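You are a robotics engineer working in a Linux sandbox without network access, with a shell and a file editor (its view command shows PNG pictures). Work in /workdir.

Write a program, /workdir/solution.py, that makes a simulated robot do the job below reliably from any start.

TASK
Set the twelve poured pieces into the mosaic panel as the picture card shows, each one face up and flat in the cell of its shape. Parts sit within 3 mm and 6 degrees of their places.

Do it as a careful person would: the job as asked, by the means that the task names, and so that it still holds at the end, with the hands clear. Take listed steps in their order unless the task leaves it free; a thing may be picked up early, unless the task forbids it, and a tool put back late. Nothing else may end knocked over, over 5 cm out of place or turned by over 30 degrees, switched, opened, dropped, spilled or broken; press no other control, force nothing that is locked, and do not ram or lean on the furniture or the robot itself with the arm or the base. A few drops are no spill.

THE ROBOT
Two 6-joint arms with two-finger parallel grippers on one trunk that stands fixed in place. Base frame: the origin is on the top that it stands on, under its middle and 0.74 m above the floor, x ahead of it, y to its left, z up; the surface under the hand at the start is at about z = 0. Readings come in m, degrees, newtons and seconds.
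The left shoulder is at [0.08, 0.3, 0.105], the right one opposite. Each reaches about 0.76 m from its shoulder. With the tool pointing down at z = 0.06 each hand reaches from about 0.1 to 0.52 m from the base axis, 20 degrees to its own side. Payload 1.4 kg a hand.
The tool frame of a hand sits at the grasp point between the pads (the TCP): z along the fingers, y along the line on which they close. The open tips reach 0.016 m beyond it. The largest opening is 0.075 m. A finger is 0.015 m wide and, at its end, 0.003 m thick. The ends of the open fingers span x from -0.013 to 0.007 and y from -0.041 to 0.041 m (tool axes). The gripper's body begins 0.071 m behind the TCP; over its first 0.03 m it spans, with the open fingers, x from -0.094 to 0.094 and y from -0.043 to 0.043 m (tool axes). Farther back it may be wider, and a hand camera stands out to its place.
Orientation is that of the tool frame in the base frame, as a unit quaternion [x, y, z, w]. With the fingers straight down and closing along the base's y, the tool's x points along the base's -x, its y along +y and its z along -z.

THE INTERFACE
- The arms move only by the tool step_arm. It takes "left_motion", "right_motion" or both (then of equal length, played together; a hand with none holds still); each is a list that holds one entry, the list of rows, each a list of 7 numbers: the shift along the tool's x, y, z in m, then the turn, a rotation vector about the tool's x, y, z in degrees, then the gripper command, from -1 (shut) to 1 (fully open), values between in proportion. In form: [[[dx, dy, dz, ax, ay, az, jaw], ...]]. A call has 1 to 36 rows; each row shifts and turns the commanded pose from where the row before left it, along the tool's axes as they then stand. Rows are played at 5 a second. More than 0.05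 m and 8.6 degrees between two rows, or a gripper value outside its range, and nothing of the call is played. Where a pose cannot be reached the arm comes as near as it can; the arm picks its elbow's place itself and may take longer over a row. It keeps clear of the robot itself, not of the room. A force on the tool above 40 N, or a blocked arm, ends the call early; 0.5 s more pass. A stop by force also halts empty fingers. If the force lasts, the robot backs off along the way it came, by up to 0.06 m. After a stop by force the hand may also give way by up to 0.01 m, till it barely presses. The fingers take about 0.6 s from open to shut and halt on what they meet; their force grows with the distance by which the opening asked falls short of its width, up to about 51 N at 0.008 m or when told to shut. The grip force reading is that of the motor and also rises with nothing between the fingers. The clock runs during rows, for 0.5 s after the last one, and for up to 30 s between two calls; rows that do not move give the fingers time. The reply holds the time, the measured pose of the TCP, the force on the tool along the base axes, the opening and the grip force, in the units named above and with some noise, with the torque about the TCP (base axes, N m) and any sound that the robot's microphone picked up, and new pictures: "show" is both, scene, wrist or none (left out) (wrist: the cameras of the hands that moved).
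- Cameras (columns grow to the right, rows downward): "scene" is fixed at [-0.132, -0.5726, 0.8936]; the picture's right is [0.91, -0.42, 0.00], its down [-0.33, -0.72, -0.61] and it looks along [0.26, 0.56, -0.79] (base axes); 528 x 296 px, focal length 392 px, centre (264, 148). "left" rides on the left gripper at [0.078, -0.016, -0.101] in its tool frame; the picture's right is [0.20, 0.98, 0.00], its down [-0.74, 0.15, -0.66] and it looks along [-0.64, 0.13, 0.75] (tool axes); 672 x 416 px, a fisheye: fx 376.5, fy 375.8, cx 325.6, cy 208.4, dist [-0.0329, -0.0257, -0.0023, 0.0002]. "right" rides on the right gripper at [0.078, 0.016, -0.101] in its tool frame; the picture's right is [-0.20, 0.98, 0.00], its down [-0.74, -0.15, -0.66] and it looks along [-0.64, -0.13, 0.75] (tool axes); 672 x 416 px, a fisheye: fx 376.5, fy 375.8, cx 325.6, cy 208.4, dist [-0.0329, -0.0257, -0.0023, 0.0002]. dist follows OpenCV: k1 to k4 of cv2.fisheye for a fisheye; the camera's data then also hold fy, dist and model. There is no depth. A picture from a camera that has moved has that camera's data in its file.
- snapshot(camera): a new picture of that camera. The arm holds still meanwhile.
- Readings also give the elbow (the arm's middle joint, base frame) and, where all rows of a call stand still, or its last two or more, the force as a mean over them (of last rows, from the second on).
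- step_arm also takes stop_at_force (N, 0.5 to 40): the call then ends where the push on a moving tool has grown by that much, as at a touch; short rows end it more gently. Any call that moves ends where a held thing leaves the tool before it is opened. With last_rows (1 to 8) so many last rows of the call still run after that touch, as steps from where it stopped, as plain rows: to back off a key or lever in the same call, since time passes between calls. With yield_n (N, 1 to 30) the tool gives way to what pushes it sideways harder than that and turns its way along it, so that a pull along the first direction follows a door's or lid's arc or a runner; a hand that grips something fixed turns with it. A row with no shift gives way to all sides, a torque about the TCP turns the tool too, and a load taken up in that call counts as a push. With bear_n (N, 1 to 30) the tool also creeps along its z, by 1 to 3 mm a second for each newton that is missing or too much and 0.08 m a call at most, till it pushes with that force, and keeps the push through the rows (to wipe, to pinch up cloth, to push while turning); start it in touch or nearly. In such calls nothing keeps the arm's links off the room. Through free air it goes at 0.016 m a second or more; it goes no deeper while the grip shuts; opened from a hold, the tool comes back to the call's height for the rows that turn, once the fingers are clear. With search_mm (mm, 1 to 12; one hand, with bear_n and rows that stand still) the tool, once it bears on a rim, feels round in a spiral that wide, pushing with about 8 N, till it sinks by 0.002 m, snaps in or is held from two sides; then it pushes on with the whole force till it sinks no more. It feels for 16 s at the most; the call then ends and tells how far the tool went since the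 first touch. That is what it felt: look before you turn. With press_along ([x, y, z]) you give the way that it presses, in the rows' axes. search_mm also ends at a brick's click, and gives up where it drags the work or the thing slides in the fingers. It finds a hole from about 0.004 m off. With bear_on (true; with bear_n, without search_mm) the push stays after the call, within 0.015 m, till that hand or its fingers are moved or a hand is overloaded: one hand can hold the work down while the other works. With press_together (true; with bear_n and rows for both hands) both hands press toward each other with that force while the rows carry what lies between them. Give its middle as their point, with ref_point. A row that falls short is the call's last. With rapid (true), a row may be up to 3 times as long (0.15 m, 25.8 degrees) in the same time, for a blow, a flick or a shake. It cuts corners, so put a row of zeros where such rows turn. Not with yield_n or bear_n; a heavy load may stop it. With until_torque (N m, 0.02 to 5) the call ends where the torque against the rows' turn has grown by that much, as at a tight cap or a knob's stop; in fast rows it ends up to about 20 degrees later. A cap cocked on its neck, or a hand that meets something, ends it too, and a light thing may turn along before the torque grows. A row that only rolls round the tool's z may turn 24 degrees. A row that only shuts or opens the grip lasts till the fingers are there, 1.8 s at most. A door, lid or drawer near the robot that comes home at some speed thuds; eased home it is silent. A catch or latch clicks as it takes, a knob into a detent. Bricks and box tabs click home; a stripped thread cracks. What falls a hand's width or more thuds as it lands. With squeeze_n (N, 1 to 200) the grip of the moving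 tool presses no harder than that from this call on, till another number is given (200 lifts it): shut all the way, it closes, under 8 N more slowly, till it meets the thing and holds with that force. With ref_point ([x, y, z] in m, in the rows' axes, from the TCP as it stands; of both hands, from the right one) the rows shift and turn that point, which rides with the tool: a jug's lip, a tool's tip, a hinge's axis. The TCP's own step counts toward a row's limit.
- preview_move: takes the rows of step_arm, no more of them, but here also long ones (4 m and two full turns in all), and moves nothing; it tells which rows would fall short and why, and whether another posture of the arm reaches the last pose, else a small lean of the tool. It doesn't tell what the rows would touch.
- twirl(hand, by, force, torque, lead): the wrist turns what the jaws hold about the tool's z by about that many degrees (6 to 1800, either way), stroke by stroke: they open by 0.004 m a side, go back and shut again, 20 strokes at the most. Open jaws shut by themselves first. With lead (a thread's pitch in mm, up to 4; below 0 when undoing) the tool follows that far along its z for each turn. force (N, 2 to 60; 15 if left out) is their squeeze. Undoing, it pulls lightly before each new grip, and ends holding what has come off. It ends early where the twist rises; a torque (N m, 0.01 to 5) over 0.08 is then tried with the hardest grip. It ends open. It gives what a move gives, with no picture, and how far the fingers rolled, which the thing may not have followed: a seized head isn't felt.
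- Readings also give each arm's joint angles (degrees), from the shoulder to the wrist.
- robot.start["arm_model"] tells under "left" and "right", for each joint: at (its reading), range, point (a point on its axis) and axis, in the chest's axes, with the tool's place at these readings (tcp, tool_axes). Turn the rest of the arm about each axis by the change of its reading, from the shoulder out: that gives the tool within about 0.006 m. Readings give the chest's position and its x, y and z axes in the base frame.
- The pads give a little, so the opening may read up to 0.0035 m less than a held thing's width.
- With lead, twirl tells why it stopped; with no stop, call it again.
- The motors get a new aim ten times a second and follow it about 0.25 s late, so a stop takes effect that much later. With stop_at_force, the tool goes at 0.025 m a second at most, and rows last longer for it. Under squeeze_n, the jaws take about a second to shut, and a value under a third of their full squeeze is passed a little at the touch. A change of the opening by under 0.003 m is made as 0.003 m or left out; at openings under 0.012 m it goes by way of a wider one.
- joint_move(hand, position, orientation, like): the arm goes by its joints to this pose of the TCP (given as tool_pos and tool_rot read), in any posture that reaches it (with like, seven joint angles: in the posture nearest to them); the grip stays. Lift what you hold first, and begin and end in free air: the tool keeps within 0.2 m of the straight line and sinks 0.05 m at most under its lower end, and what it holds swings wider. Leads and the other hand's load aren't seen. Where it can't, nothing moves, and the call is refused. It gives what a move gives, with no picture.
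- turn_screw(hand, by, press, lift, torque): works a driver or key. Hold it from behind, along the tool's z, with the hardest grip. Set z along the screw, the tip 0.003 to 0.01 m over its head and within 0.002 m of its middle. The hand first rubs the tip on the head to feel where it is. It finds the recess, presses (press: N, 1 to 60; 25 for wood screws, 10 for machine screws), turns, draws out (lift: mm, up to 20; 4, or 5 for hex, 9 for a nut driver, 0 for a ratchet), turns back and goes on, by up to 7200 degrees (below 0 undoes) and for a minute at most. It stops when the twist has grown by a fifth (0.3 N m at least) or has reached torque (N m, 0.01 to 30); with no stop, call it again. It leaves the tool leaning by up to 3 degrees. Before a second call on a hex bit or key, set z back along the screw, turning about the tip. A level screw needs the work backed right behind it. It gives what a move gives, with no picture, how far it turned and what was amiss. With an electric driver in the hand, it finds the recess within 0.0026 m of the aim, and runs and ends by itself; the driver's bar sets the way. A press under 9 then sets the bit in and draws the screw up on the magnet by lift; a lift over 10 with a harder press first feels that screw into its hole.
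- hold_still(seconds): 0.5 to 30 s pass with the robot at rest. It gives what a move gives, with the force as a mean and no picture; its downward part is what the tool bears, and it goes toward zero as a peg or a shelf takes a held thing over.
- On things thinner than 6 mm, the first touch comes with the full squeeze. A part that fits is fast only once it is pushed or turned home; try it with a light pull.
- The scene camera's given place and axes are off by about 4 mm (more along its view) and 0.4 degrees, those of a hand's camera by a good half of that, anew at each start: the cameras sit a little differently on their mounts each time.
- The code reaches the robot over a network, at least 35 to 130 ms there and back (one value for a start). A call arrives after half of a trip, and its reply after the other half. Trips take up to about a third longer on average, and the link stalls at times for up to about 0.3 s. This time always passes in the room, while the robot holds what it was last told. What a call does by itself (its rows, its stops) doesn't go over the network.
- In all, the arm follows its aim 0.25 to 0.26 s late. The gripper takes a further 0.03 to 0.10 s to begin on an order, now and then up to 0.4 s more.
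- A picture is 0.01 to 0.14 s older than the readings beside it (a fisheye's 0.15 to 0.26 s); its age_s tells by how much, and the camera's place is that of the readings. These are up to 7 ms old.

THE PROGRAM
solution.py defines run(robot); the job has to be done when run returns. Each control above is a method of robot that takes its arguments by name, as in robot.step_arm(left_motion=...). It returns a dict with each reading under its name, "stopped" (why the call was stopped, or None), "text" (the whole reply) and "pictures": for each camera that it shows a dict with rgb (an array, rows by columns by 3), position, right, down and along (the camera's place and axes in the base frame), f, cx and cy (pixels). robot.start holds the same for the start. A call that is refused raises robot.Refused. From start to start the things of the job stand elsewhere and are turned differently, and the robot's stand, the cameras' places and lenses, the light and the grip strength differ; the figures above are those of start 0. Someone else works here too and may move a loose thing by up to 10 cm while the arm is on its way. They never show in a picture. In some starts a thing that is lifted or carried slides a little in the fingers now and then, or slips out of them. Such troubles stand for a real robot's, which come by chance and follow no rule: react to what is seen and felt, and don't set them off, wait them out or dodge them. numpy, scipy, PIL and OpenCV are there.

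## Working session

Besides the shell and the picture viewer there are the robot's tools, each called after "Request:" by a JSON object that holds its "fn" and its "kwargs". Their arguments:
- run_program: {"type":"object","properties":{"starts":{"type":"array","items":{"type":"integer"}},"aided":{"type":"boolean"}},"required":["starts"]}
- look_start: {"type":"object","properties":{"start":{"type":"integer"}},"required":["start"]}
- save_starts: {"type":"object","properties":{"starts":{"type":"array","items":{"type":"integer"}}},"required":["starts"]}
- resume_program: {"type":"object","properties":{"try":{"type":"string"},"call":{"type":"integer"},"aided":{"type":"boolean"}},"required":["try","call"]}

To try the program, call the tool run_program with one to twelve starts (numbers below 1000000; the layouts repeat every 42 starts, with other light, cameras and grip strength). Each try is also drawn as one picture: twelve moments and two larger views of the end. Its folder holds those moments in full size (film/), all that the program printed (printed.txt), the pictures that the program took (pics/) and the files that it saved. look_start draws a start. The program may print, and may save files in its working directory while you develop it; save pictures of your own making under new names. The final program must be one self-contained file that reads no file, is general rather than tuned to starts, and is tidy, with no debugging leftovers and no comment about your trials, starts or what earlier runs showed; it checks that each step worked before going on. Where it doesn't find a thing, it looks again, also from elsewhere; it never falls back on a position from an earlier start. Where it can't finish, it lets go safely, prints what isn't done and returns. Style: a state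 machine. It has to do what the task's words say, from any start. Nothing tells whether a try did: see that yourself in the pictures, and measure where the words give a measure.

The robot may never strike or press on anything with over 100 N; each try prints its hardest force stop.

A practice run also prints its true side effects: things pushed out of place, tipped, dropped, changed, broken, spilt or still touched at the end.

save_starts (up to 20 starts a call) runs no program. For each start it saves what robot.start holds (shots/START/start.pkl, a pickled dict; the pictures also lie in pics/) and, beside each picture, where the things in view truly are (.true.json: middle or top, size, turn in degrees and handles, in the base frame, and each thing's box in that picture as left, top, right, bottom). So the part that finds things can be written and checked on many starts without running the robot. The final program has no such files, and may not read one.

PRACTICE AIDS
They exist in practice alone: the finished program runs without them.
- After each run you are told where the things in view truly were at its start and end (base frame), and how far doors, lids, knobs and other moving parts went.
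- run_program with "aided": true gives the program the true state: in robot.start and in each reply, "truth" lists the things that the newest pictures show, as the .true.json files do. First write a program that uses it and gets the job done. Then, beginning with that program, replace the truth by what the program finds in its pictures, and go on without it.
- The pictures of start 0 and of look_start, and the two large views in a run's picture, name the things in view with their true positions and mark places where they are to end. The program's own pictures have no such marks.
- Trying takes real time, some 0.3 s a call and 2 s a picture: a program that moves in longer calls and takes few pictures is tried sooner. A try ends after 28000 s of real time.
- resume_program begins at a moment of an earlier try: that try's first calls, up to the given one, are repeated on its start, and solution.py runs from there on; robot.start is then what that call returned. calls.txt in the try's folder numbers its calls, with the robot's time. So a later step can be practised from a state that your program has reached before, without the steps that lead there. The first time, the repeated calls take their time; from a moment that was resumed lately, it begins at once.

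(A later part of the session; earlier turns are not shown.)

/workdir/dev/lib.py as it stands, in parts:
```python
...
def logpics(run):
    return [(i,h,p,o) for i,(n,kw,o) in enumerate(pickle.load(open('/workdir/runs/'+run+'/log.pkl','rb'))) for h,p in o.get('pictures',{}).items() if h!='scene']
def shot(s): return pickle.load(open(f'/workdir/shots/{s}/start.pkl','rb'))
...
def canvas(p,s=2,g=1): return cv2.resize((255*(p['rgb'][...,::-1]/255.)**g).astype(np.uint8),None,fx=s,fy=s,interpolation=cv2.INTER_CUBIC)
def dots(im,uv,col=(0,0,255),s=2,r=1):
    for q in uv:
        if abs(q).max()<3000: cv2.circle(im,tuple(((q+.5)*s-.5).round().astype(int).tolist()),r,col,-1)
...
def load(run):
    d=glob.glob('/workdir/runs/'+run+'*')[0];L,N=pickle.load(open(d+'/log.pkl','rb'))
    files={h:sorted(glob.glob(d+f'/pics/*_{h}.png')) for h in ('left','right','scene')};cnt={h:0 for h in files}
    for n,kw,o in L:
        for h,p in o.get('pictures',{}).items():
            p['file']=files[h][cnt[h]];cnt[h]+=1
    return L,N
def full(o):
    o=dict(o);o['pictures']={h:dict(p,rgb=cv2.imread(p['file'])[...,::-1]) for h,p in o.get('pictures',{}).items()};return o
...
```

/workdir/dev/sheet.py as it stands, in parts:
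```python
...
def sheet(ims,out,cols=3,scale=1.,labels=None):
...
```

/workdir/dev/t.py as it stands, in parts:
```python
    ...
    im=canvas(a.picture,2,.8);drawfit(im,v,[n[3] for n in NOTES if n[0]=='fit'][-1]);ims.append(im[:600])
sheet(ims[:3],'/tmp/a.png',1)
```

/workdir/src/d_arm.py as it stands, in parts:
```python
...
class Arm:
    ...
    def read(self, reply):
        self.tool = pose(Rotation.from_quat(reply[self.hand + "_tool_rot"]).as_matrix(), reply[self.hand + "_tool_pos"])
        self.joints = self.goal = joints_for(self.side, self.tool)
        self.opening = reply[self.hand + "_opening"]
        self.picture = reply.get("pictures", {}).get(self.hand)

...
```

Request:
{"fn": "run_program", "kwargs": {"starts": [0,2,15,37], "aided": true}}

```text
start 0: the program ran to its end; ended at 444 s after 170 calls; force stops 0; side effects: none; picture: runs/011_start0/film.png
truly, at the start (base frame, m): mosaic panel middle [0.289, 0.038, 0.011], turned -175.0 degrees; poured mosaic piece middle [0.081, -0.079, 0.008], turned 34.0 degrees; poured mosaic piece middle [0.161, 0.439, 0.008], turned 46.0 degrees; poured mosaic piece middle [0.25, -0.247, 0.008], turned -15.0 degrees; poured mosaic piece middle [0.32, 0.196, 0.008], turned 156.0 degrees; poured mosaic piece middle [0.301, -0.345, 0.008], turned 134.0 degrees; poured mosaic piece middle [0.056, 0.153, 0.008], turned 133.0 degrees; poured mosaic piece middle [0.393, 0.407, 0.008], turned -129.0 degrees; poured mosaic piece middle [0.195, 0.213, 0.008], turned 170.0 degrees; poured mosaic piece middle [0.423, -0.294, 0.008], turned 97.0 degrees; poured mosaic piece middle [0.131, -0.215, 0.008], turned -58.0 degrees; poured mosaic piece middle [0.28, 0.306, 0.008], turned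 102.0 degrees; poured mosaic piece middle [0.22, -0.16, 0.008], turned 10.0 degrees; paint bottle middle [0.54, 0.41, 0.093], turned -100.0 degrees; grooved mold wall middle [0.28, -0.42, 0.02], turned -180.0 degrees; grooved mold wall middle [0.28, -0.495, 0.02], turned -180.0 degrees
truly, at the end (base frame, m): mosaic panel middle [0.289, 0.038, 0.011], turned -175.0 degrees; poured mosaic piece middle [0.359, 0.093, 0.022], turned -175.0 degrees; poured mosaic piece middle [0.315, 0.085, 0.022], turned -175.0 degrees; poured mosaic piece middle [0.265, 0.089, 0.022], turned -174.0 degrees; poured mosaic piece middle [0.214, 0.077, 0.022], turned -175.0 degrees; poured mosaic piece middle [0.361, 0.041, 0.022], turned -175.0 degrees; poured mosaic piece middle [0.308, 0.034, 0.022], turned -176.0 degrees; poured mosaic piece middle [0.26, 0.044, 0.022], turned -175.0 degrees; poured mosaic piece middle [0.216, 0.021, 0.022], turned -175.0 degrees; poured mosaic piece middle [0.372, -0.005, 0.022], turned -175.0 degrees; poured mosaic piece middle [0.131, -0.215, 0.008], turned -58.0 degrees; poured mosaic piece middle [0.271, -0.009, 0.022], turned -175.0 degrees; poured mosaic piece middle [0.223, -0.021, 0.022], turned -175.0 degrees; grooved mold wall middle [0.28, -0.42, 0.02], turned -180.0 degrees; grooved mold wall middle [0.28, -0.495, 0.02], turned -180.0 degrees; paint bottle middle [0.54, 0.41, 0.093], turned -100.0 degrees
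Traceback (most recent call last):
  File "solution.py", line 1731, in run
    plain_run(r)
    ~~~~~~~~~^^^
  File "solution.py", line 1660, in run
    Job(robot).run()
    ~~~~~~~~~~~~~~^^
  File "solution.py", line 1283, in run
    state = state()
  File "solution.py", line 1398, in search
    for side, joints in self.outlooks([self.belief.place(thing) for thing in self.world.missing()]):
                        ~~~~~~~~~~~~~^^^^^^^^^^^^^^^^^^^^^^^^^^^^^^^^^^^^^^^^^^^^^^^^^^^^^^^^^^^^^^
  File "solution.py", line 1344, in outlooks
    postures = [(side, joints + (13 * DEG * self.searches, 0, 0, 0, 0, 0) * np.sign(-joints[0]))
                                ~~~~~~~~~~~~~~~~~~~~~~~~~~~~~~~~~~~~~~~~~~^~~~~~~~~~~~~~~~~~~~~
TypeError: can't multiply sequence by non-int of type 'numpy.float64'

{'survey': 1, 'choose': 21, 'reach': 14, 'grip': 13, 'carry': 12, 'insert': 11, 'inspect': 11, 'recover': 1, 'search': 1} cpu 51 MB 235
['123   interrupted: the arm is far from its goal']

start 2: the program ran to its end; ended at 441 s after 162 calls; force stops 0; side effects: none; picture: runs/011_start2/film.png
truly, at the start (base frame, m): mosaic panel middle [0.233, 0.03, 0.011], turned 13.0 degrees; poured mosaic piece middle [0.46, 0.149, 0.008], turned -46.0 degrees; poured mosaic piece middle [0.481, 0.285, 0.008], turned -51.0 degrees; poured mosaic piece middle [0.251, -0.233, 0.008], turned -55.0 degrees; poured mosaic piece middle [0.247, 0.443, 0.008], turned 124.0 degrees; poured mosaic piece middle [0.457, -0.09, 0.008], turned 46.0 degrees; poured mosaic piece middle [0.05, 0.13, 0.008], turned -87.0 degrees; poured mosaic piece middle [0.385, 0.339, 0.008], turned 169.0 degrees; poured mosaic piece middle [0.361, 0.206, 0.008], turned -27.0 degrees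; poured mosaic piece middle [0.371, -0.216, 0.008], turned -138.0 degrees; poured mosaic piece middle [0.348, -0.127, 0.008], turned 89.0 degrees; poured mosaic piece middle [0.253, 0.349, 0.008], turned 103.0 degrees; poured mosaic piece middle [0.474, -0.193, 0.008], turned 161.0 degrees; grooved mold wall middle [0.38, -0.42, 0.02], turned -180.0 degrees; grooved mold wall middle [0.38, -0.495, 0.02], turned -180.0 degrees; paint bottle middle [0.64, 0.41, 0.093], turned -100.0 degrees
truly, at the end (base frame, m): mosaic panel middle [0.234, 0.03, 0.011], turned 13.0 degrees; poured mosaic piece middle [0.172, -0.034, 0.022], turned 13.0 degrees; poured mosaic piece middle [0.215, -0.021, 0.022], turned 13.0 degrees; poured mosaic piece middle [0.265, -0.017, 0.022], turned 13.0 degrees; poured mosaic piece middle [0.313, 0.003, 0.022], turned 15.0 degrees; poured mosaic piece middle [0.163, 0.016, 0.022], turned 14.0 degrees; poured mosaic piece middle [0.215, 0.033, 0.022], turned 13.0 degrees; poured mosaic piece middle [0.264, 0.027, 0.022], turned 13.0 degrees; poured mosaic piece middle [0.304, 0.057, 0.022], turned 13.0 degrees; poured mosaic piece middle [0.145, 0.061, 0.022], turned 13.0 degrees; poured mosaic piece middle [0.19, 0.07, 0.022], turned 13.0 degrees; poured mosaic piece middle [0.244, 0.079, 0.022], turned 13.0 degrees; poured mosaic piece middle [0.289, 0.096, 0.022], turned 13.0 degrees; picture card middle [0.634, 0.04, 0.133], turned -90.0 degrees; paint bottle middle [0.64, 0.41, 0.093], turned -100.0 degrees
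Traceback (most recent call last):
  File "solution.py", line 1731, in run
    plain_run(r)
    ~~~~~~~~~^^^
  File "solution.py", line 1660, in run
    Job(robot).run()
    ~~~~~~~~~~~~~~^^
  File "solution.py", line 1283, in run
    state = state()
  File "solution.py", line 1644, in check
    for side, joints in self.outlooks([world.place(PANEL)])[:4]:
                        ~~~~~~~~~~~~~^^^^^^^^^^^^^^^^^^^^^^
  File "solution.py", line 1344, in outlooks
    postures = [(side, joints + (13 * DEG * self.searches, 0, 0, 0, 0, 0) * np.sign(-joints[0]))
                                ~~~~~~~~~~~~~~~~~~~~~~~~~~~~~~~~~~~~~~~~~~^~~~~~~~~~~~~~~~~~~~~
TypeError: can't multiply sequence by non-int of type 'numpy.float64'

{'survey': 1, 'choose': 16, 'reach': 14, 'grip': 14, 'carry': 14, 'insert': 14, 'inspect': 12, 'check': 1} cpu 39 MB 235
[]

start 15: the program ran to its end; ended at 535 s after 195 calls; force stops 0; side effects: none; picture: runs/011_start15/film.png
truly, at the start (base frame, m): mosaic panel middle [0.221, 0.033, 0.011], turned -163.0 degrees; poured mosaic piece middle [0.223, -0.249, 0.008], turned -30.0 degrees; poured mosaic piece middle [0.377, 0.367, 0.008], turned 122.0 degrees; poured mosaic piece middle [0.219, -0.148, 0.008], turned -37.0 degrees; poured mosaic piece middle [0.281, 0.368, 0.008], turned 89.0 degrees; poured mosaic piece middle [0.486, -0.215, 0.008], turned 155.0 degrees; poured mosaic piece middle [0.143, 0.223, 0.008], turned -120.0 degrees; poured mosaic piece middle [0.427, 0.13, 0.008], turned -66.0 degrees; poured mosaic piece middle [0.311, 0.202, 0.008], turned -39.0 degrees; poured mosaic piece middle [0.413, 0.027, 0.008], turned -32.0 degrees; poured mosaic piece middle [0.408, -0.098, 0.008], turned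 135.0 degrees; poured mosaic piece middle [0.273, 0.465, 0.008], turned -56.0 degrees; poured mosaic piece middle [0.305, -0.282, 0.008], turned -178.0 degrees; grooved mold wall middle [0.33, -0.37, 0.02], turned -180.0 degrees; grooved mold wall middle [0.33, -0.445, 0.02], turned -180.0 degrees; paint bottle middle [0.59, 0.46, 0.093], turned -100.0 degrees
truly, at the end (base frame, m): mosaic panel middle [0.221, 0.033, 0.011], turned -163.0 degrees; poured mosaic piece middle [0.236, 0.084, 0.022], turned -163.0 degrees; poured mosaic piece middle [0.186, 0.078, 0.022], turned -163.0 degrees; poured mosaic piece middle [0.14, 0.054, 0.022], turned -163.0 degrees; poured mosaic piece middle [0.291, 0.052, 0.022], turned -162.0 degrees; poured mosaic piece middle [0.24, 0.033, 0.022], turned -162.0 degrees; poured mosaic piece middle [0.192, 0.034, 0.022], turned -162.0 degrees; poured mosaic piece middle [0.154, 0.001, 0.022], turned -162.0 degrees; poured mosaic piece middle [0.312, 0.008, 0.022], turned -163.0 degrees; poured mosaic piece middle [0.267, -0.004, 0.022], turned -163.0 degrees; poured mosaic piece middle [0.213, -0.018, 0.022], turned -163.0 degrees; poured mosaic piece middle [0.17, -0.038, 0.022], turned -163.0 degrees; grooved mold wall middle [0.33, -0.445, 0.02], turned -180.0 degrees; grooved mold wall middle [0.33, -0.37, 0.02], turned -180.0 degrees; round mold core middle [0.42, -0.59, 0.009], turned -90.0 degrees; mold base plate middle [0.29, -0.67, 0.038], turned -90.0 degrees
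Traceback (most recent call last):
  File "solution.py", line 1731, in run
    plain_run(r)
    ~~~~~~~~~^^^
  File "solution.py", line 1660, in run
    Job(robot).run()
    ~~~~~~~~~~~~~~^^
  File "solution.py", line 1283, in run
    state = state()
  File "solution.py", line 1644, in check
    for side, joints in self.outlooks([world.place(PANEL)])[:4]:
                        ~~~~~~~~~~~~~^^^^^^^^^^^^^^^^^^^^^^
  File "solution.py", line 1344, in outlooks
    postures = [(side, joints + (13 * DEG * self.searches, 0, 0, 0, 0, 0) * np.sign(-joints[0]))
                                ~~~~~~~~~~~~~~~~~~~~~~~~~~~~~~~~~~~~~~~~~~^~~~~~~~~~~~~~~~~~~~~
TypeError: can't multiply sequence by non-int of type 'numpy.float64'

{'survey': 1, 'choose': 20, 'reach': 16, 'grip': 16, 'carry': 16, 'insert': 16, 'inspect': 13, 'examine': 1, 'recover': 1, 'check': 1} cpu 58 MB 235
['183   interrupted: stopped in row 6 (left hand): the held thing left the tool; the command']

start 37: the program ran to its end; ended at 302 s after 116 calls; force stops 0; side effects: none; picture: runs/011_start37/film.png
truly, at the start (base frame, m): mosaic panel middle [0.35, 0.34, 0.011], turned -90.0 degrees; poured mosaic piece middle [0.435, 0.132, 0.008], turned 116.0 degrees; poured mosaic piece middle [0.361, 0.736, 0.008], turned -6.0 degrees; poured mosaic piece middle [0.466, 0.038, 0.008], turned -26.0 degrees; poured mosaic piece middle [0.256, 0.697, 0.008], turned -158.0 degrees; poured mosaic piece middle [0.346, 0.155, 0.008], turned -56.0 degrees; poured mosaic piece middle [0.235, 0.608, 0.008], turned 31.0 degrees; poured mosaic piece middle [0.596, 0.619, 0.008], turned -2.0 degrees; poured mosaic piece middle [0.209, 0.469, 0.008], turned -60.0 degrees; poured mosaic piece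 middle [0.477, 0.347, 0.008], turned 26.0 degrees; poured mosaic piece middle [0.204, 0.352, 0.008], turned -5.0 degrees; poured mosaic piece middle [0.073, 0.459, 0.008], turned -11.0 degrees; poured mosaic piece middle [0.619, 0.052, 0.008], turned 0.0 degrees; round mold core middle [0.47, -0.34, 0.009], turned -90.0 degrees; grooved mold wall middle [0.38, -0.195, 0.02], turned -180.0 degrees; mold base plate middle [0.34, -0.42, 0.038], turned -90.0 degrees
truly, at the end (base frame, m): mosaic panel middle [0.35, 0.34, 0.011], turned -90.0 degrees; poured mosaic piece middle [0.301, 0.414, 0.022], turned -90.0 degrees; poured mosaic piece middle [0.305, 0.37, 0.022], turned -90.0 degrees; poured mosaic piece middle [0.296, 0.32, 0.022], turned -90.0 degrees; poured mosaic piece middle [0.306, 0.268, 0.022], turned -90.0 degrees; poured mosaic piece middle [0.352, 0.413, 0.022], turned -90.0 degrees; poured mosaic piece middle [0.356, 0.357, 0.022], turned -90.0 degrees; poured mosaic piece middle [0.596, 0.619, 0.008], turned -2.0 degrees; poured mosaic piece middle [0.361, 0.267, 0.022], turned -90.0 degrees; poured mosaic piece middle [0.401, 0.42, 0.022], turned -90.0 degrees; poured mosaic piece middle [0.399, 0.373, 0.022], turned -90.0 degrees; poured mosaic piece middle [0.395, 0.318, 0.022], turned -91.0 degrees; poured mosaic piece middle [0.619, 0.052, 0.008], turned 0.0 degrees; mold base plate middle [0.34, -0.42, 0.038], turned -90.0 degrees; mold divider middle [0.271, -0.655, 0.026], turned -90.0 degrees; mold divider middle [0.307, -0.655, 0.026], turned -90.0 degrees
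Traceback (most recent call last):
  File "solution.py", line 1731, in run
    plain_run(r)
    ~~~~~~~~~^^^
  File "solution.py", line 1660, in run
    Job(robot).run()
    ~~~~~~~~~~~~~~^^
  File "solution.py", line 1283, in run
    state = state()
  File "solution.py", line 1644, in check
    for side, joints in self.outlooks([world.place(PANEL)])[:4]:
                        ~~~~~~~~~~~~~^^^^^^^^^^^^^^^^^^^^^^
  File "solution.py", line 1344, in outlooks
    postures = [(side, joints + (13 * DEG * self.searches, 0, 0, 0, 0, 0) * np.sign(-joints[0]))
                                ~~~~~~~~~~~~~~~~~~~~~~~~~~~~~~~~~~~~~~~~~~^~~~~~~~~~~~~~~~~~~~~
TypeError: can't multiply sequence by non-int of type 'numpy.float64'

{'survey': 1, 'choose': 12, 'reach': 11, 'grip': 11, 'carry': 10, 'insert': 10, 'inspect': 10, 'check': 1} cpu 33 MB 235
[]
```

```bash
cd /workdir && cat runs/011_start0/said.txt | cut -c1-150 | head -190
```

```text
0 survey None
18   missing set() card True bottles 1
18 choose None
18   plan 1 1 cost 0.2 None
19 reach 1
20 grip 1
21   error [ 1.29 -0.18  0.86  0.5   0.43 -0.07] sunk 0.9
22   held [0.9  1.11 0.89 1.14 0.31 0.13]
22 carry 1
23 insert 1
24   near [ 0.17 -1.09 10.23  0.14 -0.15 -0.15]
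25   in [-0.34 -1.23  5.9   1.68 -0.25  0.31] 1.3 6.7
26   near [-0.21  1.44  9.47 -0.85  0.67  0.36]
27   in [ 1.93  0.92  5.01 -0.49 -0.08 -0.45] 2.2 5.3
28   near [-1.81 -0.42 10.24 -0.26  0.1  -0.1 ]
29   in [-0.97  0.55  6.07  0.07 -0.01 -0.13] 1.1 6.1
30   near [ 0.95  0.38  9.14 -0.16  0.04 -0.01]
31   in [0.53 0.26 6.87 0.13 0.12 0.13] 0.6 7.0
31 inspect 1
32 choose 1
32   plan 3 1 cost 0.3 None
33 reach 3
34 grip 3
35   error [ 0.86 -1.15  0.46  0.13 -0.1   0.18] sunk 0.5
36   held [-0.2   0.3   1.11 -0.97 -0.19 -0.18]
36 carry 3
37 insert 3
38   near [-0.36 -0.91  9.58  0.01 -0.18  0.22]
39   in [-0.02 -1.11  6.41  1.54  0.52  0.59] 1.3 7.3
40   near [-2.2   2.46  9.61 -1.74 -0.28 -0.77]
41   near [ 0.77 -0.41  9.44 -0.36  0.01 -0.3 ]
42   in [-0.43  0.52  6.61  0.28  0.02  0.09] 0.7 6.8
42 inspect 3
43 choose 3
43   plan 10 1 cost 0.4 None
44 reach 10
45 grip 10
46   error [ 0.01 -1.08 -1.4   0.05 -0.48 -0.43] sunk -1.4
47   error [-0.27 -0.48  0.07  0.1  -0.03  0.  ] sunk 0.1
48   held [ 0.42 -0.24  0.46  0.01 -0.82  0.53]
48 carry 10
49 insert 10
50   near [-1.15 -2.2   9.43 -0.36  0.12  0.19]
51   in [-1.66 -0.65  6.01 -0.33  0.02 -0.13] 1.7 6.2
52   near [ 0.11  0.05  9.67  0.01 -0.11 -0.15]
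53   in [-0.1   0.51  4.38  0.19  0.18  0.06] 0.5 4.5
53 inspect 10
54 choose 10
54   plan 6 1 cost 0.6 None
55 reach 6
56 grip 6
57   error [-0.58  1.49 -0.31  0.43 -0.29 -0.3 ] sunk -0.3
58   held [-0.37 -0.66 -0.21 -0.1   0.23 -0.13]
58 carry 6
59 insert 6
60   near [ 0.29 -1.21  8.98 -0.64  0.02 -0.38]
61   in [ 0.6  -1.13  6.54  2.99  0.09  0.34] 1.2 7.9
62   near [-1.23  1.15 10.24 -0.85  1.03  0.6 ]
63   in [ 1.06 -1.15  5.97  0.33 -0.39 -0.55] 1.7 6.2
64   near [-0.38  0.32  9.84 -1.09  0.68  0.06]
65   in [ 0.28 -1.66  6.55  0.19 -0.3  -0.52] 1.8 6.7
66   near [-0.89 -0.14 10.64 -0.85  0.28  0.64]
67   in [-0.68  1.2   5.6  -0.14  0.13 -0.22] 1.3 5.7
67 inspect 6
68 choose 6
68   plan 5 1 cost 0.7 None
69 choose 5
69   plan 7 1 cost 1.0 None
70 reach 7
71 grip 7
72   error [ 0.76  0.67 -1.22  0.37  0.25 -0.1 ] sunk -1.2
73   error [-0.19  0.   -0.43 -0.04 -0.03 -0.19] sunk -0.4
74   held [-0.24 -0.81  0.52 -0.37 -0.4  -0.34]
74 carry 7
75 insert 7
76   near [-0.02 -0.67 10.05 -0.42  0.45  0.18]
77   in [ 1.43 -0.8   5.15  2.31  0.26 -0.43] 1.6 6.2
78   near [ 1.21  2.23  9.19 -0.08 -0.22 -0.02]
79   in [ 0.42  0.81  6.29 -1.65 -0.05  0.2 ] 0.8 7.1
79 inspect 7
80 choose 7
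80   plan 5 1 cost 1.2 None
81 choose 5
81   plan 5 1 cost 1.3 None
82 choose 5
82   plan 5 1 cost 1.6 None
83 choose 5
83   plan 5 1 cost 1.9 None
84 choose 5
84   plan 5 1 cost 2.0 None
85 choose 5
85   plan 5 1 cost 2.1 None
86 reach 5
87 grip 5
88   error [0.63 0.26 1.01 0.24 0.38 0.09] sunk 1.1
89   held [-0.04  0.65  1.09  0.25 -0.08  0.1 ]
89 carry 5
90 insert 5
91   near [ 0.67  0.36 10.15  0.28 -0.1  -0.02]
92   in [ 0.14  0.11  6.2  -0.58  0.    0.13] 0.2 6.5
92 inspect 5
93 choose 5
93   plan 11 -1 cost 2.4 None
95 reach 11
96 grip 11
97   error [-1.19 -1.53  1.86  0.2  -0.13 -0.29] sunk 1.9
98   error [-0.88 -0.35 -0.47  0.25 -0.11  0.09] sunk -0.5
99   held [-0.32  0.55 -0.57 -0.44 -0.21  0.42]
99 carry 11
101 insert 11
102   near [ 2.22 -0.43 10.26 -0.34 -0.28  0.38]
103   in [-1.39 -0.27  3.56  0.26 -0.1  -0.22] 1.5 3.7
103 inspect 11
104 choose 11
104   plan 8 -1 cost 0.9 None
105 reach 8
106 grip 8
107   error [ 1.5  -1.36  1.06 -0.17  0.25 -0.08] sunk 1.3
108   error [-0.35 -0.84 -0.79 -0.08 -0.06  0.23] sunk -0.8
109   error [ 0.7   0.2   0.94  0.06 -0.04 -0.14] sunk 1.1
110   held [-0.06 -0.44  1.27  0.39  0.06 -0.02]
110 carry 8
111 insert 8
112   near [ 1.15 -1.29 10.18 -0.75 -0.2   0.24]
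113   in [ 0.06  1.3   5.8   0.31  0.43 -0.35] 1.4 6.0
114   near [ 0.57  0.99 10.08  0.2   0.48 -0.12]
115   in [-1.61 -1.66  6.96 -0.04  0.3  -0.01] 1.6 7.1
116   near [-1.19 -1.34 11.17  0.62  0.02 -0.67]
117   in [ 0.08 -0.67  6.21  0.04  0.02  0.13] 0.7 6.2
117 inspect 8
118 choose 8
118   plan 4 -1 cost 1.6 None
119 reach 4
120 grip 4
121   error [ 1.18 -0.5  -0.61 -0.13 -0.31  0.15] sunk -0.4
122   held [-0.24 -0.84 -0.23  0.94  0.55 -0.29]
122 carry 4
123   interrupted: the arm is far from its goal
123 recover 4
125 put_back 4
125 lay_down 4
128 choose 4
128   plan 0 1 cost 53.8 [0.14 0.04]
130 reach 0
131 grip 0
132   error [ 0.71 -0.27  1.64 -0.1   0.19  0.26] sunk 1.7
133   error [-0.98  1.2  -0.52  0.17 -0.37 -0.26] sunk -0.5
134   held [ 0.62  0.76 -0.64  0.13 -0.49 -0.45]
134 lay_down 0
137 choose 0
137   plan 0 1 cost 3.2 None
138 reach 0
139 grip 0
140   error [ 1.49  0.38  1.44  0.41 -0.07  0.33] sunk 1.7
141   error [ 0.75  0.12 -0.09 -0.06 -0.04  0.1 ] sunk 0.0
142   held [ 0.25  0.88  0.2  -0.27  0.08 -0.01]
142 carry 0
143 insert 0
144   near [ 1.82 -0.67 10.86 -0.5  -0.02  0.14]
145   in [ 0.31  1.12  5.78  0.11 -0.11 -0.07] 1.2 5.9
145 inspect 0
146 choose 0
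146   plan 4 -1 cost 3.4 None
148 reach 4
149 grip 4
150   error [-0.25 -2.11  0.84  0.01 -0.19  0.06] sunk 0.8
151   held [-0.03  0.76  0.96  0.74  0.16  0.01]
151 carry 4
152 insert 4
153   near [-0.92 -2.9  13.44 -0.42  0.27  0.09]
154   near [-0.48  0.31  7.25  0.93  0.44  0.27]
155   in [-1.14  1.04  4.91 -0.2  -0.06 -0.18] 1.3 5.0
155 inspect 4
156 choose 4
156   plan 2 -1 cost 2.2 None
157 reach 2
158 grip 2
159   error [-0.42 -1.21  0.28  0.44  0.17  0.21] sunk 0.4
160   held [ 0.17  0.12  0.69 -0.26  0.11 -0.51]
160 carry 2
162 insert 2
163   near [ 3.05  0.01  8.31 -0.21 -0.35  0.24]
164   near [-1.03  0.71 11.83 -0.17  0.45 -0.27]
165   in [-0.28  0.97  5.22 -0.27  0.1  -0.08] 0.9 5.4
165 inspect 2
166 choose 2
166   plan 9 -1 cost 4.8 None
167 choose 9
167   plan 9 -1 cost 4.9 [ 0.18 -0.16]
168 reach 9
```

```bash
cd /workdir && grep -v -E "error|near|choose|reach |grip |carry |insert " runs/011_start15/said.txt | cut -c1-150 | head -120; grep -v -E "error|near|choose|reach |grip |carry |insert " runs/011_start37/said.txt | cut -c1-150 | head -60
```

```text
0 survey None
18   missing set() card True bottles 2
18   plan 10 1 cost 0.4 None
22   held [ 0.17 -0.11  1.18  0.44 -0.3  -0.16]
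25   in [ 0.16 -0.1   4.37 -0.21 -0.27  0.17] 0.2 4.6
25 inspect 10
26   plan 6 1 cost 0.6 None
31   held [ 0.1  -0.46  0.57 -0.46 -0.3  -0.08]
34   in [-0.32 -0.22  3.82  0.37  0.51 -0.13] 0.4 4.1
34 inspect 6
35   plan 5 1 cost 1.0 None
36   plan 3 1 cost 1.0 None
42   held [ 1.52 -0.46  0.08 -0.26 -0.75  0.45]
45   in [-0.21 -0.01  5.2   0.05 -0.07 -0.53] 0.4 5.2
45 inspect 3
46   plan 1 1 cost 1.0 None
50   held [ 0.97 -0.56 -0.91  0.27 -0.3   0.63]
54   in [ 0.05 -0.6   4.13 -0.14  0.36  0.22] 0.7 4.3
54 inspect 1
55   plan 7 1 cost 1.0 None
60   held [-0.16  0.59  1.3  -0.17 -0.07  0.04]
63 put_back 7
63 lay_down 7
66   plan 8 1 cost 1.5 None
70   held [-1.11 -0.24  0.3   0.72  0.85  0.38]
73   in [-0.27 -0.61  5.04 -0.21 -1.09  0.17] 0.6 5.4
73 inspect 8
74   plan 7 1 cost 1.5 None
79   held [-0.05  0.36  1.21 -0.45 -0.06  0.08]
82 put_back 7
82 lay_down 7
85   plan 5 1 cost 1.8 None
86   plan 2 1 cost 1.9 None
92   held [-0.06  0.35  0.3  -0.73  0.21  0.18]
95   in [-0.18  0.77  5.57  0.1  -0.11 -0.02] 0.7 5.6
95 inspect 2
96   plan 11 -1 cost 2.4 None
101   held [ 0.18 -0.85  1.33  0.34  0.38  0.23]
104   in [-0.69  0.68  4.96  0.72  0.06  0.28] 0.8 5.2
104 inspect 11
105   plan 9 -1 cost 0.6 None
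109   held [-0.43 -1.91  3.25  0.35  0.76  0.45]
112   in [-1.46 -1.73  8.7  -0.39  0.46  0.03] 2.3 9.0
114   in [ 0.03 -0.07  8.47  0.05  0.03  0.01] 0.1 8.5
114 inspect 9
115   plan 4 -1 cost 1.0 None
119   held [-0.05 -1.35  1.08  0.89  0.31  0.23]
122   in [-0.1  -1.49  5.06  3.86  0.01  0.24] 1.5 7.0
124   in [-0.49 -0.11  7.76  3.66  1.28 -1.52] 1.1 9.7
126   in [-1.6  -0.67  9.22  0.47  0.24 -0.31] 1.7 9.5
128   in [ 0.04 -0.39  9.73 -0.23  0.48 -0.09] 0.4 10.0
128 inspect 4
129 examine 4
130   askew [-0.32  4.66  4.23  8.89 -0.64  1.67]
130 rub_in 4
132 inspect 4
133   plan 0 -1 cost 3.6 None
137   held [ 0.46  1.44 -0.17 -0.57 -0.37  1.22]
140   in [ 0.38 -0.44  4.54  0.43  0.33  0.22] 0.5 4.9
140 inspect 0
141   plan 5 1 cost 4.7 None
143   plan 5 1 cost 2.9 None
147   held [-0.   -0.34  0.55  0.4   0.22  0.14]
150   in [ 0.11  1.18  6.28  0.51  0.12 -0.14] 1.1 6.5
152   in [0.9  0.37 5.41 0.31 0.18 0.63] 1.0 5.6
152 inspect 5
153   plan 7 1 cost 3.0 None
157   held [-0.27 -0.75 -0.43 -0.14  0.41 -0.09]
160   in [0.9  1.28 5.19 0.49 0.25 1.5 ] 1.7 5.4
162   in [ 1.1  -1.01  8.8   1.09 -6.29 -0.13] 1.0 11.6
165   in [ 0.9  -0.48  6.21  2.32  2.46  0.87] 1.3 7.9
167 put_back 7
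167 lay_down 7
170   plan 7 1 cost 3.0 None
174   held [ 0.17  1.13  1.04 -0.26  0.18 -0.43]
177   in [-0.1   2.05  6.96 -2.27  0.83  0.96] 2.4 8.1
179   in [-1.3   2.72  7.55 -2.53  0.13  2.35] 4.0 8.7
181 put_back 7
181 lay_down 7
183   interrupted: stopped in row 6 (left hand): the held thing left the tool; the commanded pose is now the measured one
183 recover 7
183   lost 7 [0.31 0.2  0.01]
186   plan 7 1 cost 5.5 None
191   held [-0.5  -0.35  0.33 -0.55  1.34 -0.5 ]
194   in [ 0.6   0.13  4.59  0.02  1.08 -0.17] 0.7 5.1
194 inspect 7
195 check 7
Traceback (most recent call last):
  File "solution.py", line 1731, in run
    plain_run(r)
    ~~~~~~~~~^^^
  File "solution.py", line 1660, in run
    Job(robot).run()
    ~~~~~~~~~~~~~~^^
  File "solution.py", line 1283, in run
    state = state()
  File "solution.py", line 1644, in check
    for side, joints in self.outlooks([world.place(PANEL)])[:4]:
                        ~~~~~~~~~~~~~^^^^^^^^^^^^^^^^^^^^^^
  File "solution.py", line 1344, in outlooks
    postures = [(side, joints + (13 * DEG * self.searches, 0, 0, 0, 0, 0) * np.sign(-joints[0]))
                                ~~~~~~~~~~~~~~~~~~~~~~~~~~~~~~~~~~~~~~~~~~^~~~~~~~~~~~~~~~~~~~~
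TypeError: can't multiply sequence by non-int of type 'numpy.float64'

0 survey None
18   missing set() card True bottles 1
18   plan 4 1 cost 0.1 None
22   held [-0.55 -0.33  0.16 -0.92 -0.44 -0.17]
25   in [ 0.67  0.39  4.3  -0.33 -0.02  0.  ] 0.7 4.5
25 inspect 4
26   plan 5 1 cost 0.2 None
30   held [ 0.26  0.11  0.83  0.24 -0.25  0.37]
33   in [ 0.6  -0.09  7.73 -0.18  0.15 -0.1 ] 0.6 7.9
33 inspect 5
34   plan 10 1 cost 0.4 None
40   held [ 0.92  0.14 -0.47  0.21 -0.52  0.09]
43   in [ 0.25 -0.54  4.41  0.2   0.41 -0.33] 0.7 4.7
43 inspect 10
44   plan 3 1 cost 1.0 None
51   held [ 1.38 -0.39  1.5   0.06 -0.39  0.23]
54   in [ 0.28  0.25  7.1  -0.04 -0.17  0.02] 0.3 7.2
54 inspect 3
55   plan 7 1 cost 1.0 None
59   held [-0.14  1.29  1.34 -0.43 -0.18 -0.53]
62   in [-0.3   0.65  7.04 -0.33 -0.05 -0.13] 0.7 7.2
62 inspect 7
63   plan 9 1 cost 1.1 None
67   held [-0.09  0.01  0.94 -0.19  0.55  0.33]
70   in [ 0.27  0.81  7.44 -3.69  2.39  2.34] 1.9 9.7
72   in [-0.24  0.86  7.67 -0.37  0.06  0.07] 0.9 7.9
72 inspect 9
73   plan 0 1 cost 1.5 None
78   held [0.35 1.06 0.46 0.18 0.45 0.66]
81   in [-0.33  0.56  6.21  0.53  0.03 -0.07] 0.5 6.5
81 inspect 0
82   plan 8 1 cost 1.4 None
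86   held [ 0.19  0.98 -0.16 -0.02 -0.18 -0.02]
89   in [ 0.08 -0.34  4.64  0.02 -0.07  0.07] 0.4 4.7
89 inspect 8
90   plan 2 1 cost 1.7 None
96   held [ 0.01 -0.23 -0.91 -0.29  0.29  0.02]
99   in [-0.17 -0.09  3.96  0.44 -0.24 -0.49] 0.4 4.2
99 inspect 2
100   plan 1 1 cost 5.6 [0.18 0.4 ]
105   held [-0.16 -0.2  -1.05  0.03  0.01 -0.38]
105 lay_down 1
108   plan 1 1 cost 0.2 None
112   held [ 0.23  0.15 -0.4   0.73 -0.38 -0.3 ]
115   in [-0.39  0.21  4.   -0.63  0.73 -0.27] 0.5 4.5
115 inspect 1
116 check 1
Traceback (most recent call last):
  File "solution.py", line 1731, in run
    plain_run(r)
    ~~~~~~~~~^^^
  File "solution.py", line 1660, in run
    Job(robot).run()
    ~~~~~~~~~~~~~~^^
  File "solution.py", line 1283, in run
    state = state()
  File "solution.py", line 1644, in check
    for side, joints in self.outlooks([world.place(PANEL)])[:4]:
                        ~~~~~~~~~~~~~^^^^^^^^^^^^^^^^^^^^^^
  File "solution.py", line 1344, in outlooks
```

```bash
cd /workdir && cat dev/sheet.py && cat > dev/show.py <<'EOF'
"""show.py RUN call[,call..] [cols] [scale] : pictures with the fits drawn in"""
from lib import *
run=sys.argv[1];L,N=load(run);calls=[int(c) for c in sys.argv[2].split(',')]
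cols=int(sys.argv[3]) if len(sys.argv)>3 else 2;s=float(sys.argv[4]) if len(sys.argv)>4 else 1.4
ims=[]
for c in calls:
    for h,p in full(L[c][2])['pictures'].items():
        im=canvas(p,s,.8);txt=[]
        for n in N:
            if n[1]=='fit' and n[2]==c and n[3]==h:
                txt.append((n[4] if not isinstance(n[4],tuple) else (n[4][0],int(n[4][1])),round(float(n[6]),2),n[7]))
                if n[8] is not None and not (isinstance(n[4],tuple) and n[4][0]=='spot'):
                    uv=n[8].astype(float);dots(im,uv[n[9]],(0,255,0),s,1);dots(im,uv[~n[9]],(0,0,255),s,1)
        print(c,h,'open %.1f'%(L[c][2][h+'_opening']*1000),' '.join('%s:%.2f/%d'%t for t in txt))
        cv2.putText(im,str(c),(5,25),0,.8,(255,255,0),2);ims.append(im)
sheet(ims,'/tmp/a.png',cols)
EOF
cd dev && python show.py 011_start15 61,62,63,81,82,109
```

```text
import sys,cv2,numpy as np,glob,os
def sheet(ims,out,cols=3,scale=1.,labels=None):
    ims=[cv2.resize(i,None,fx=scale,fy=scale,interpolation=cv2.INTER_AREA if scale<1 else cv2.INTER_CUBIC) if scale!=1 else i.copy() for i in ims]
    H=max(i.shape[0] for i in ims);W=max(i.shape[1] for i in ims)
    rows=(len(ims)+cols-1)//cols
    S=np.zeros((rows*H,cols*W,3),np.uint8)
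    for k,i in enumerate(ims):
        if labels: cv2.putText(i,str(labels[k]),(3,14),0,.5,(0,0,0),3);cv2.putText(i,str(labels[k]),(3,14),0,.5,(255,255,255),1)
        S[k//cols*H:k//cols*H+i.shape[0],k%cols*W:k%cols*W+i.shape[1]]=i
    cv2.imwrite(out,S)
if __name__=='__main__':
    out,cols,sc=sys.argv[1],int(sys.argv[2]),float(sys.argv[3]);fs=sys.argv[4:]
    sheet([cv2.imread(f) for f in fs],out,cols,sc,[os.path.basename(f) for f in fs])
61 left open 47.5 held:0.90/103 12:0.85/740
62 left open 47.5 held:0.98/104 12:0.81/677
63 left open 47.5 held:0.93/107 12:0.79/644
81 left open 47.5 held:0.87/100 12:0.71/601
82 left open 47.5 held:0.90/98 12:0.70/584
109 right open 48.3 held:0.97/95
```

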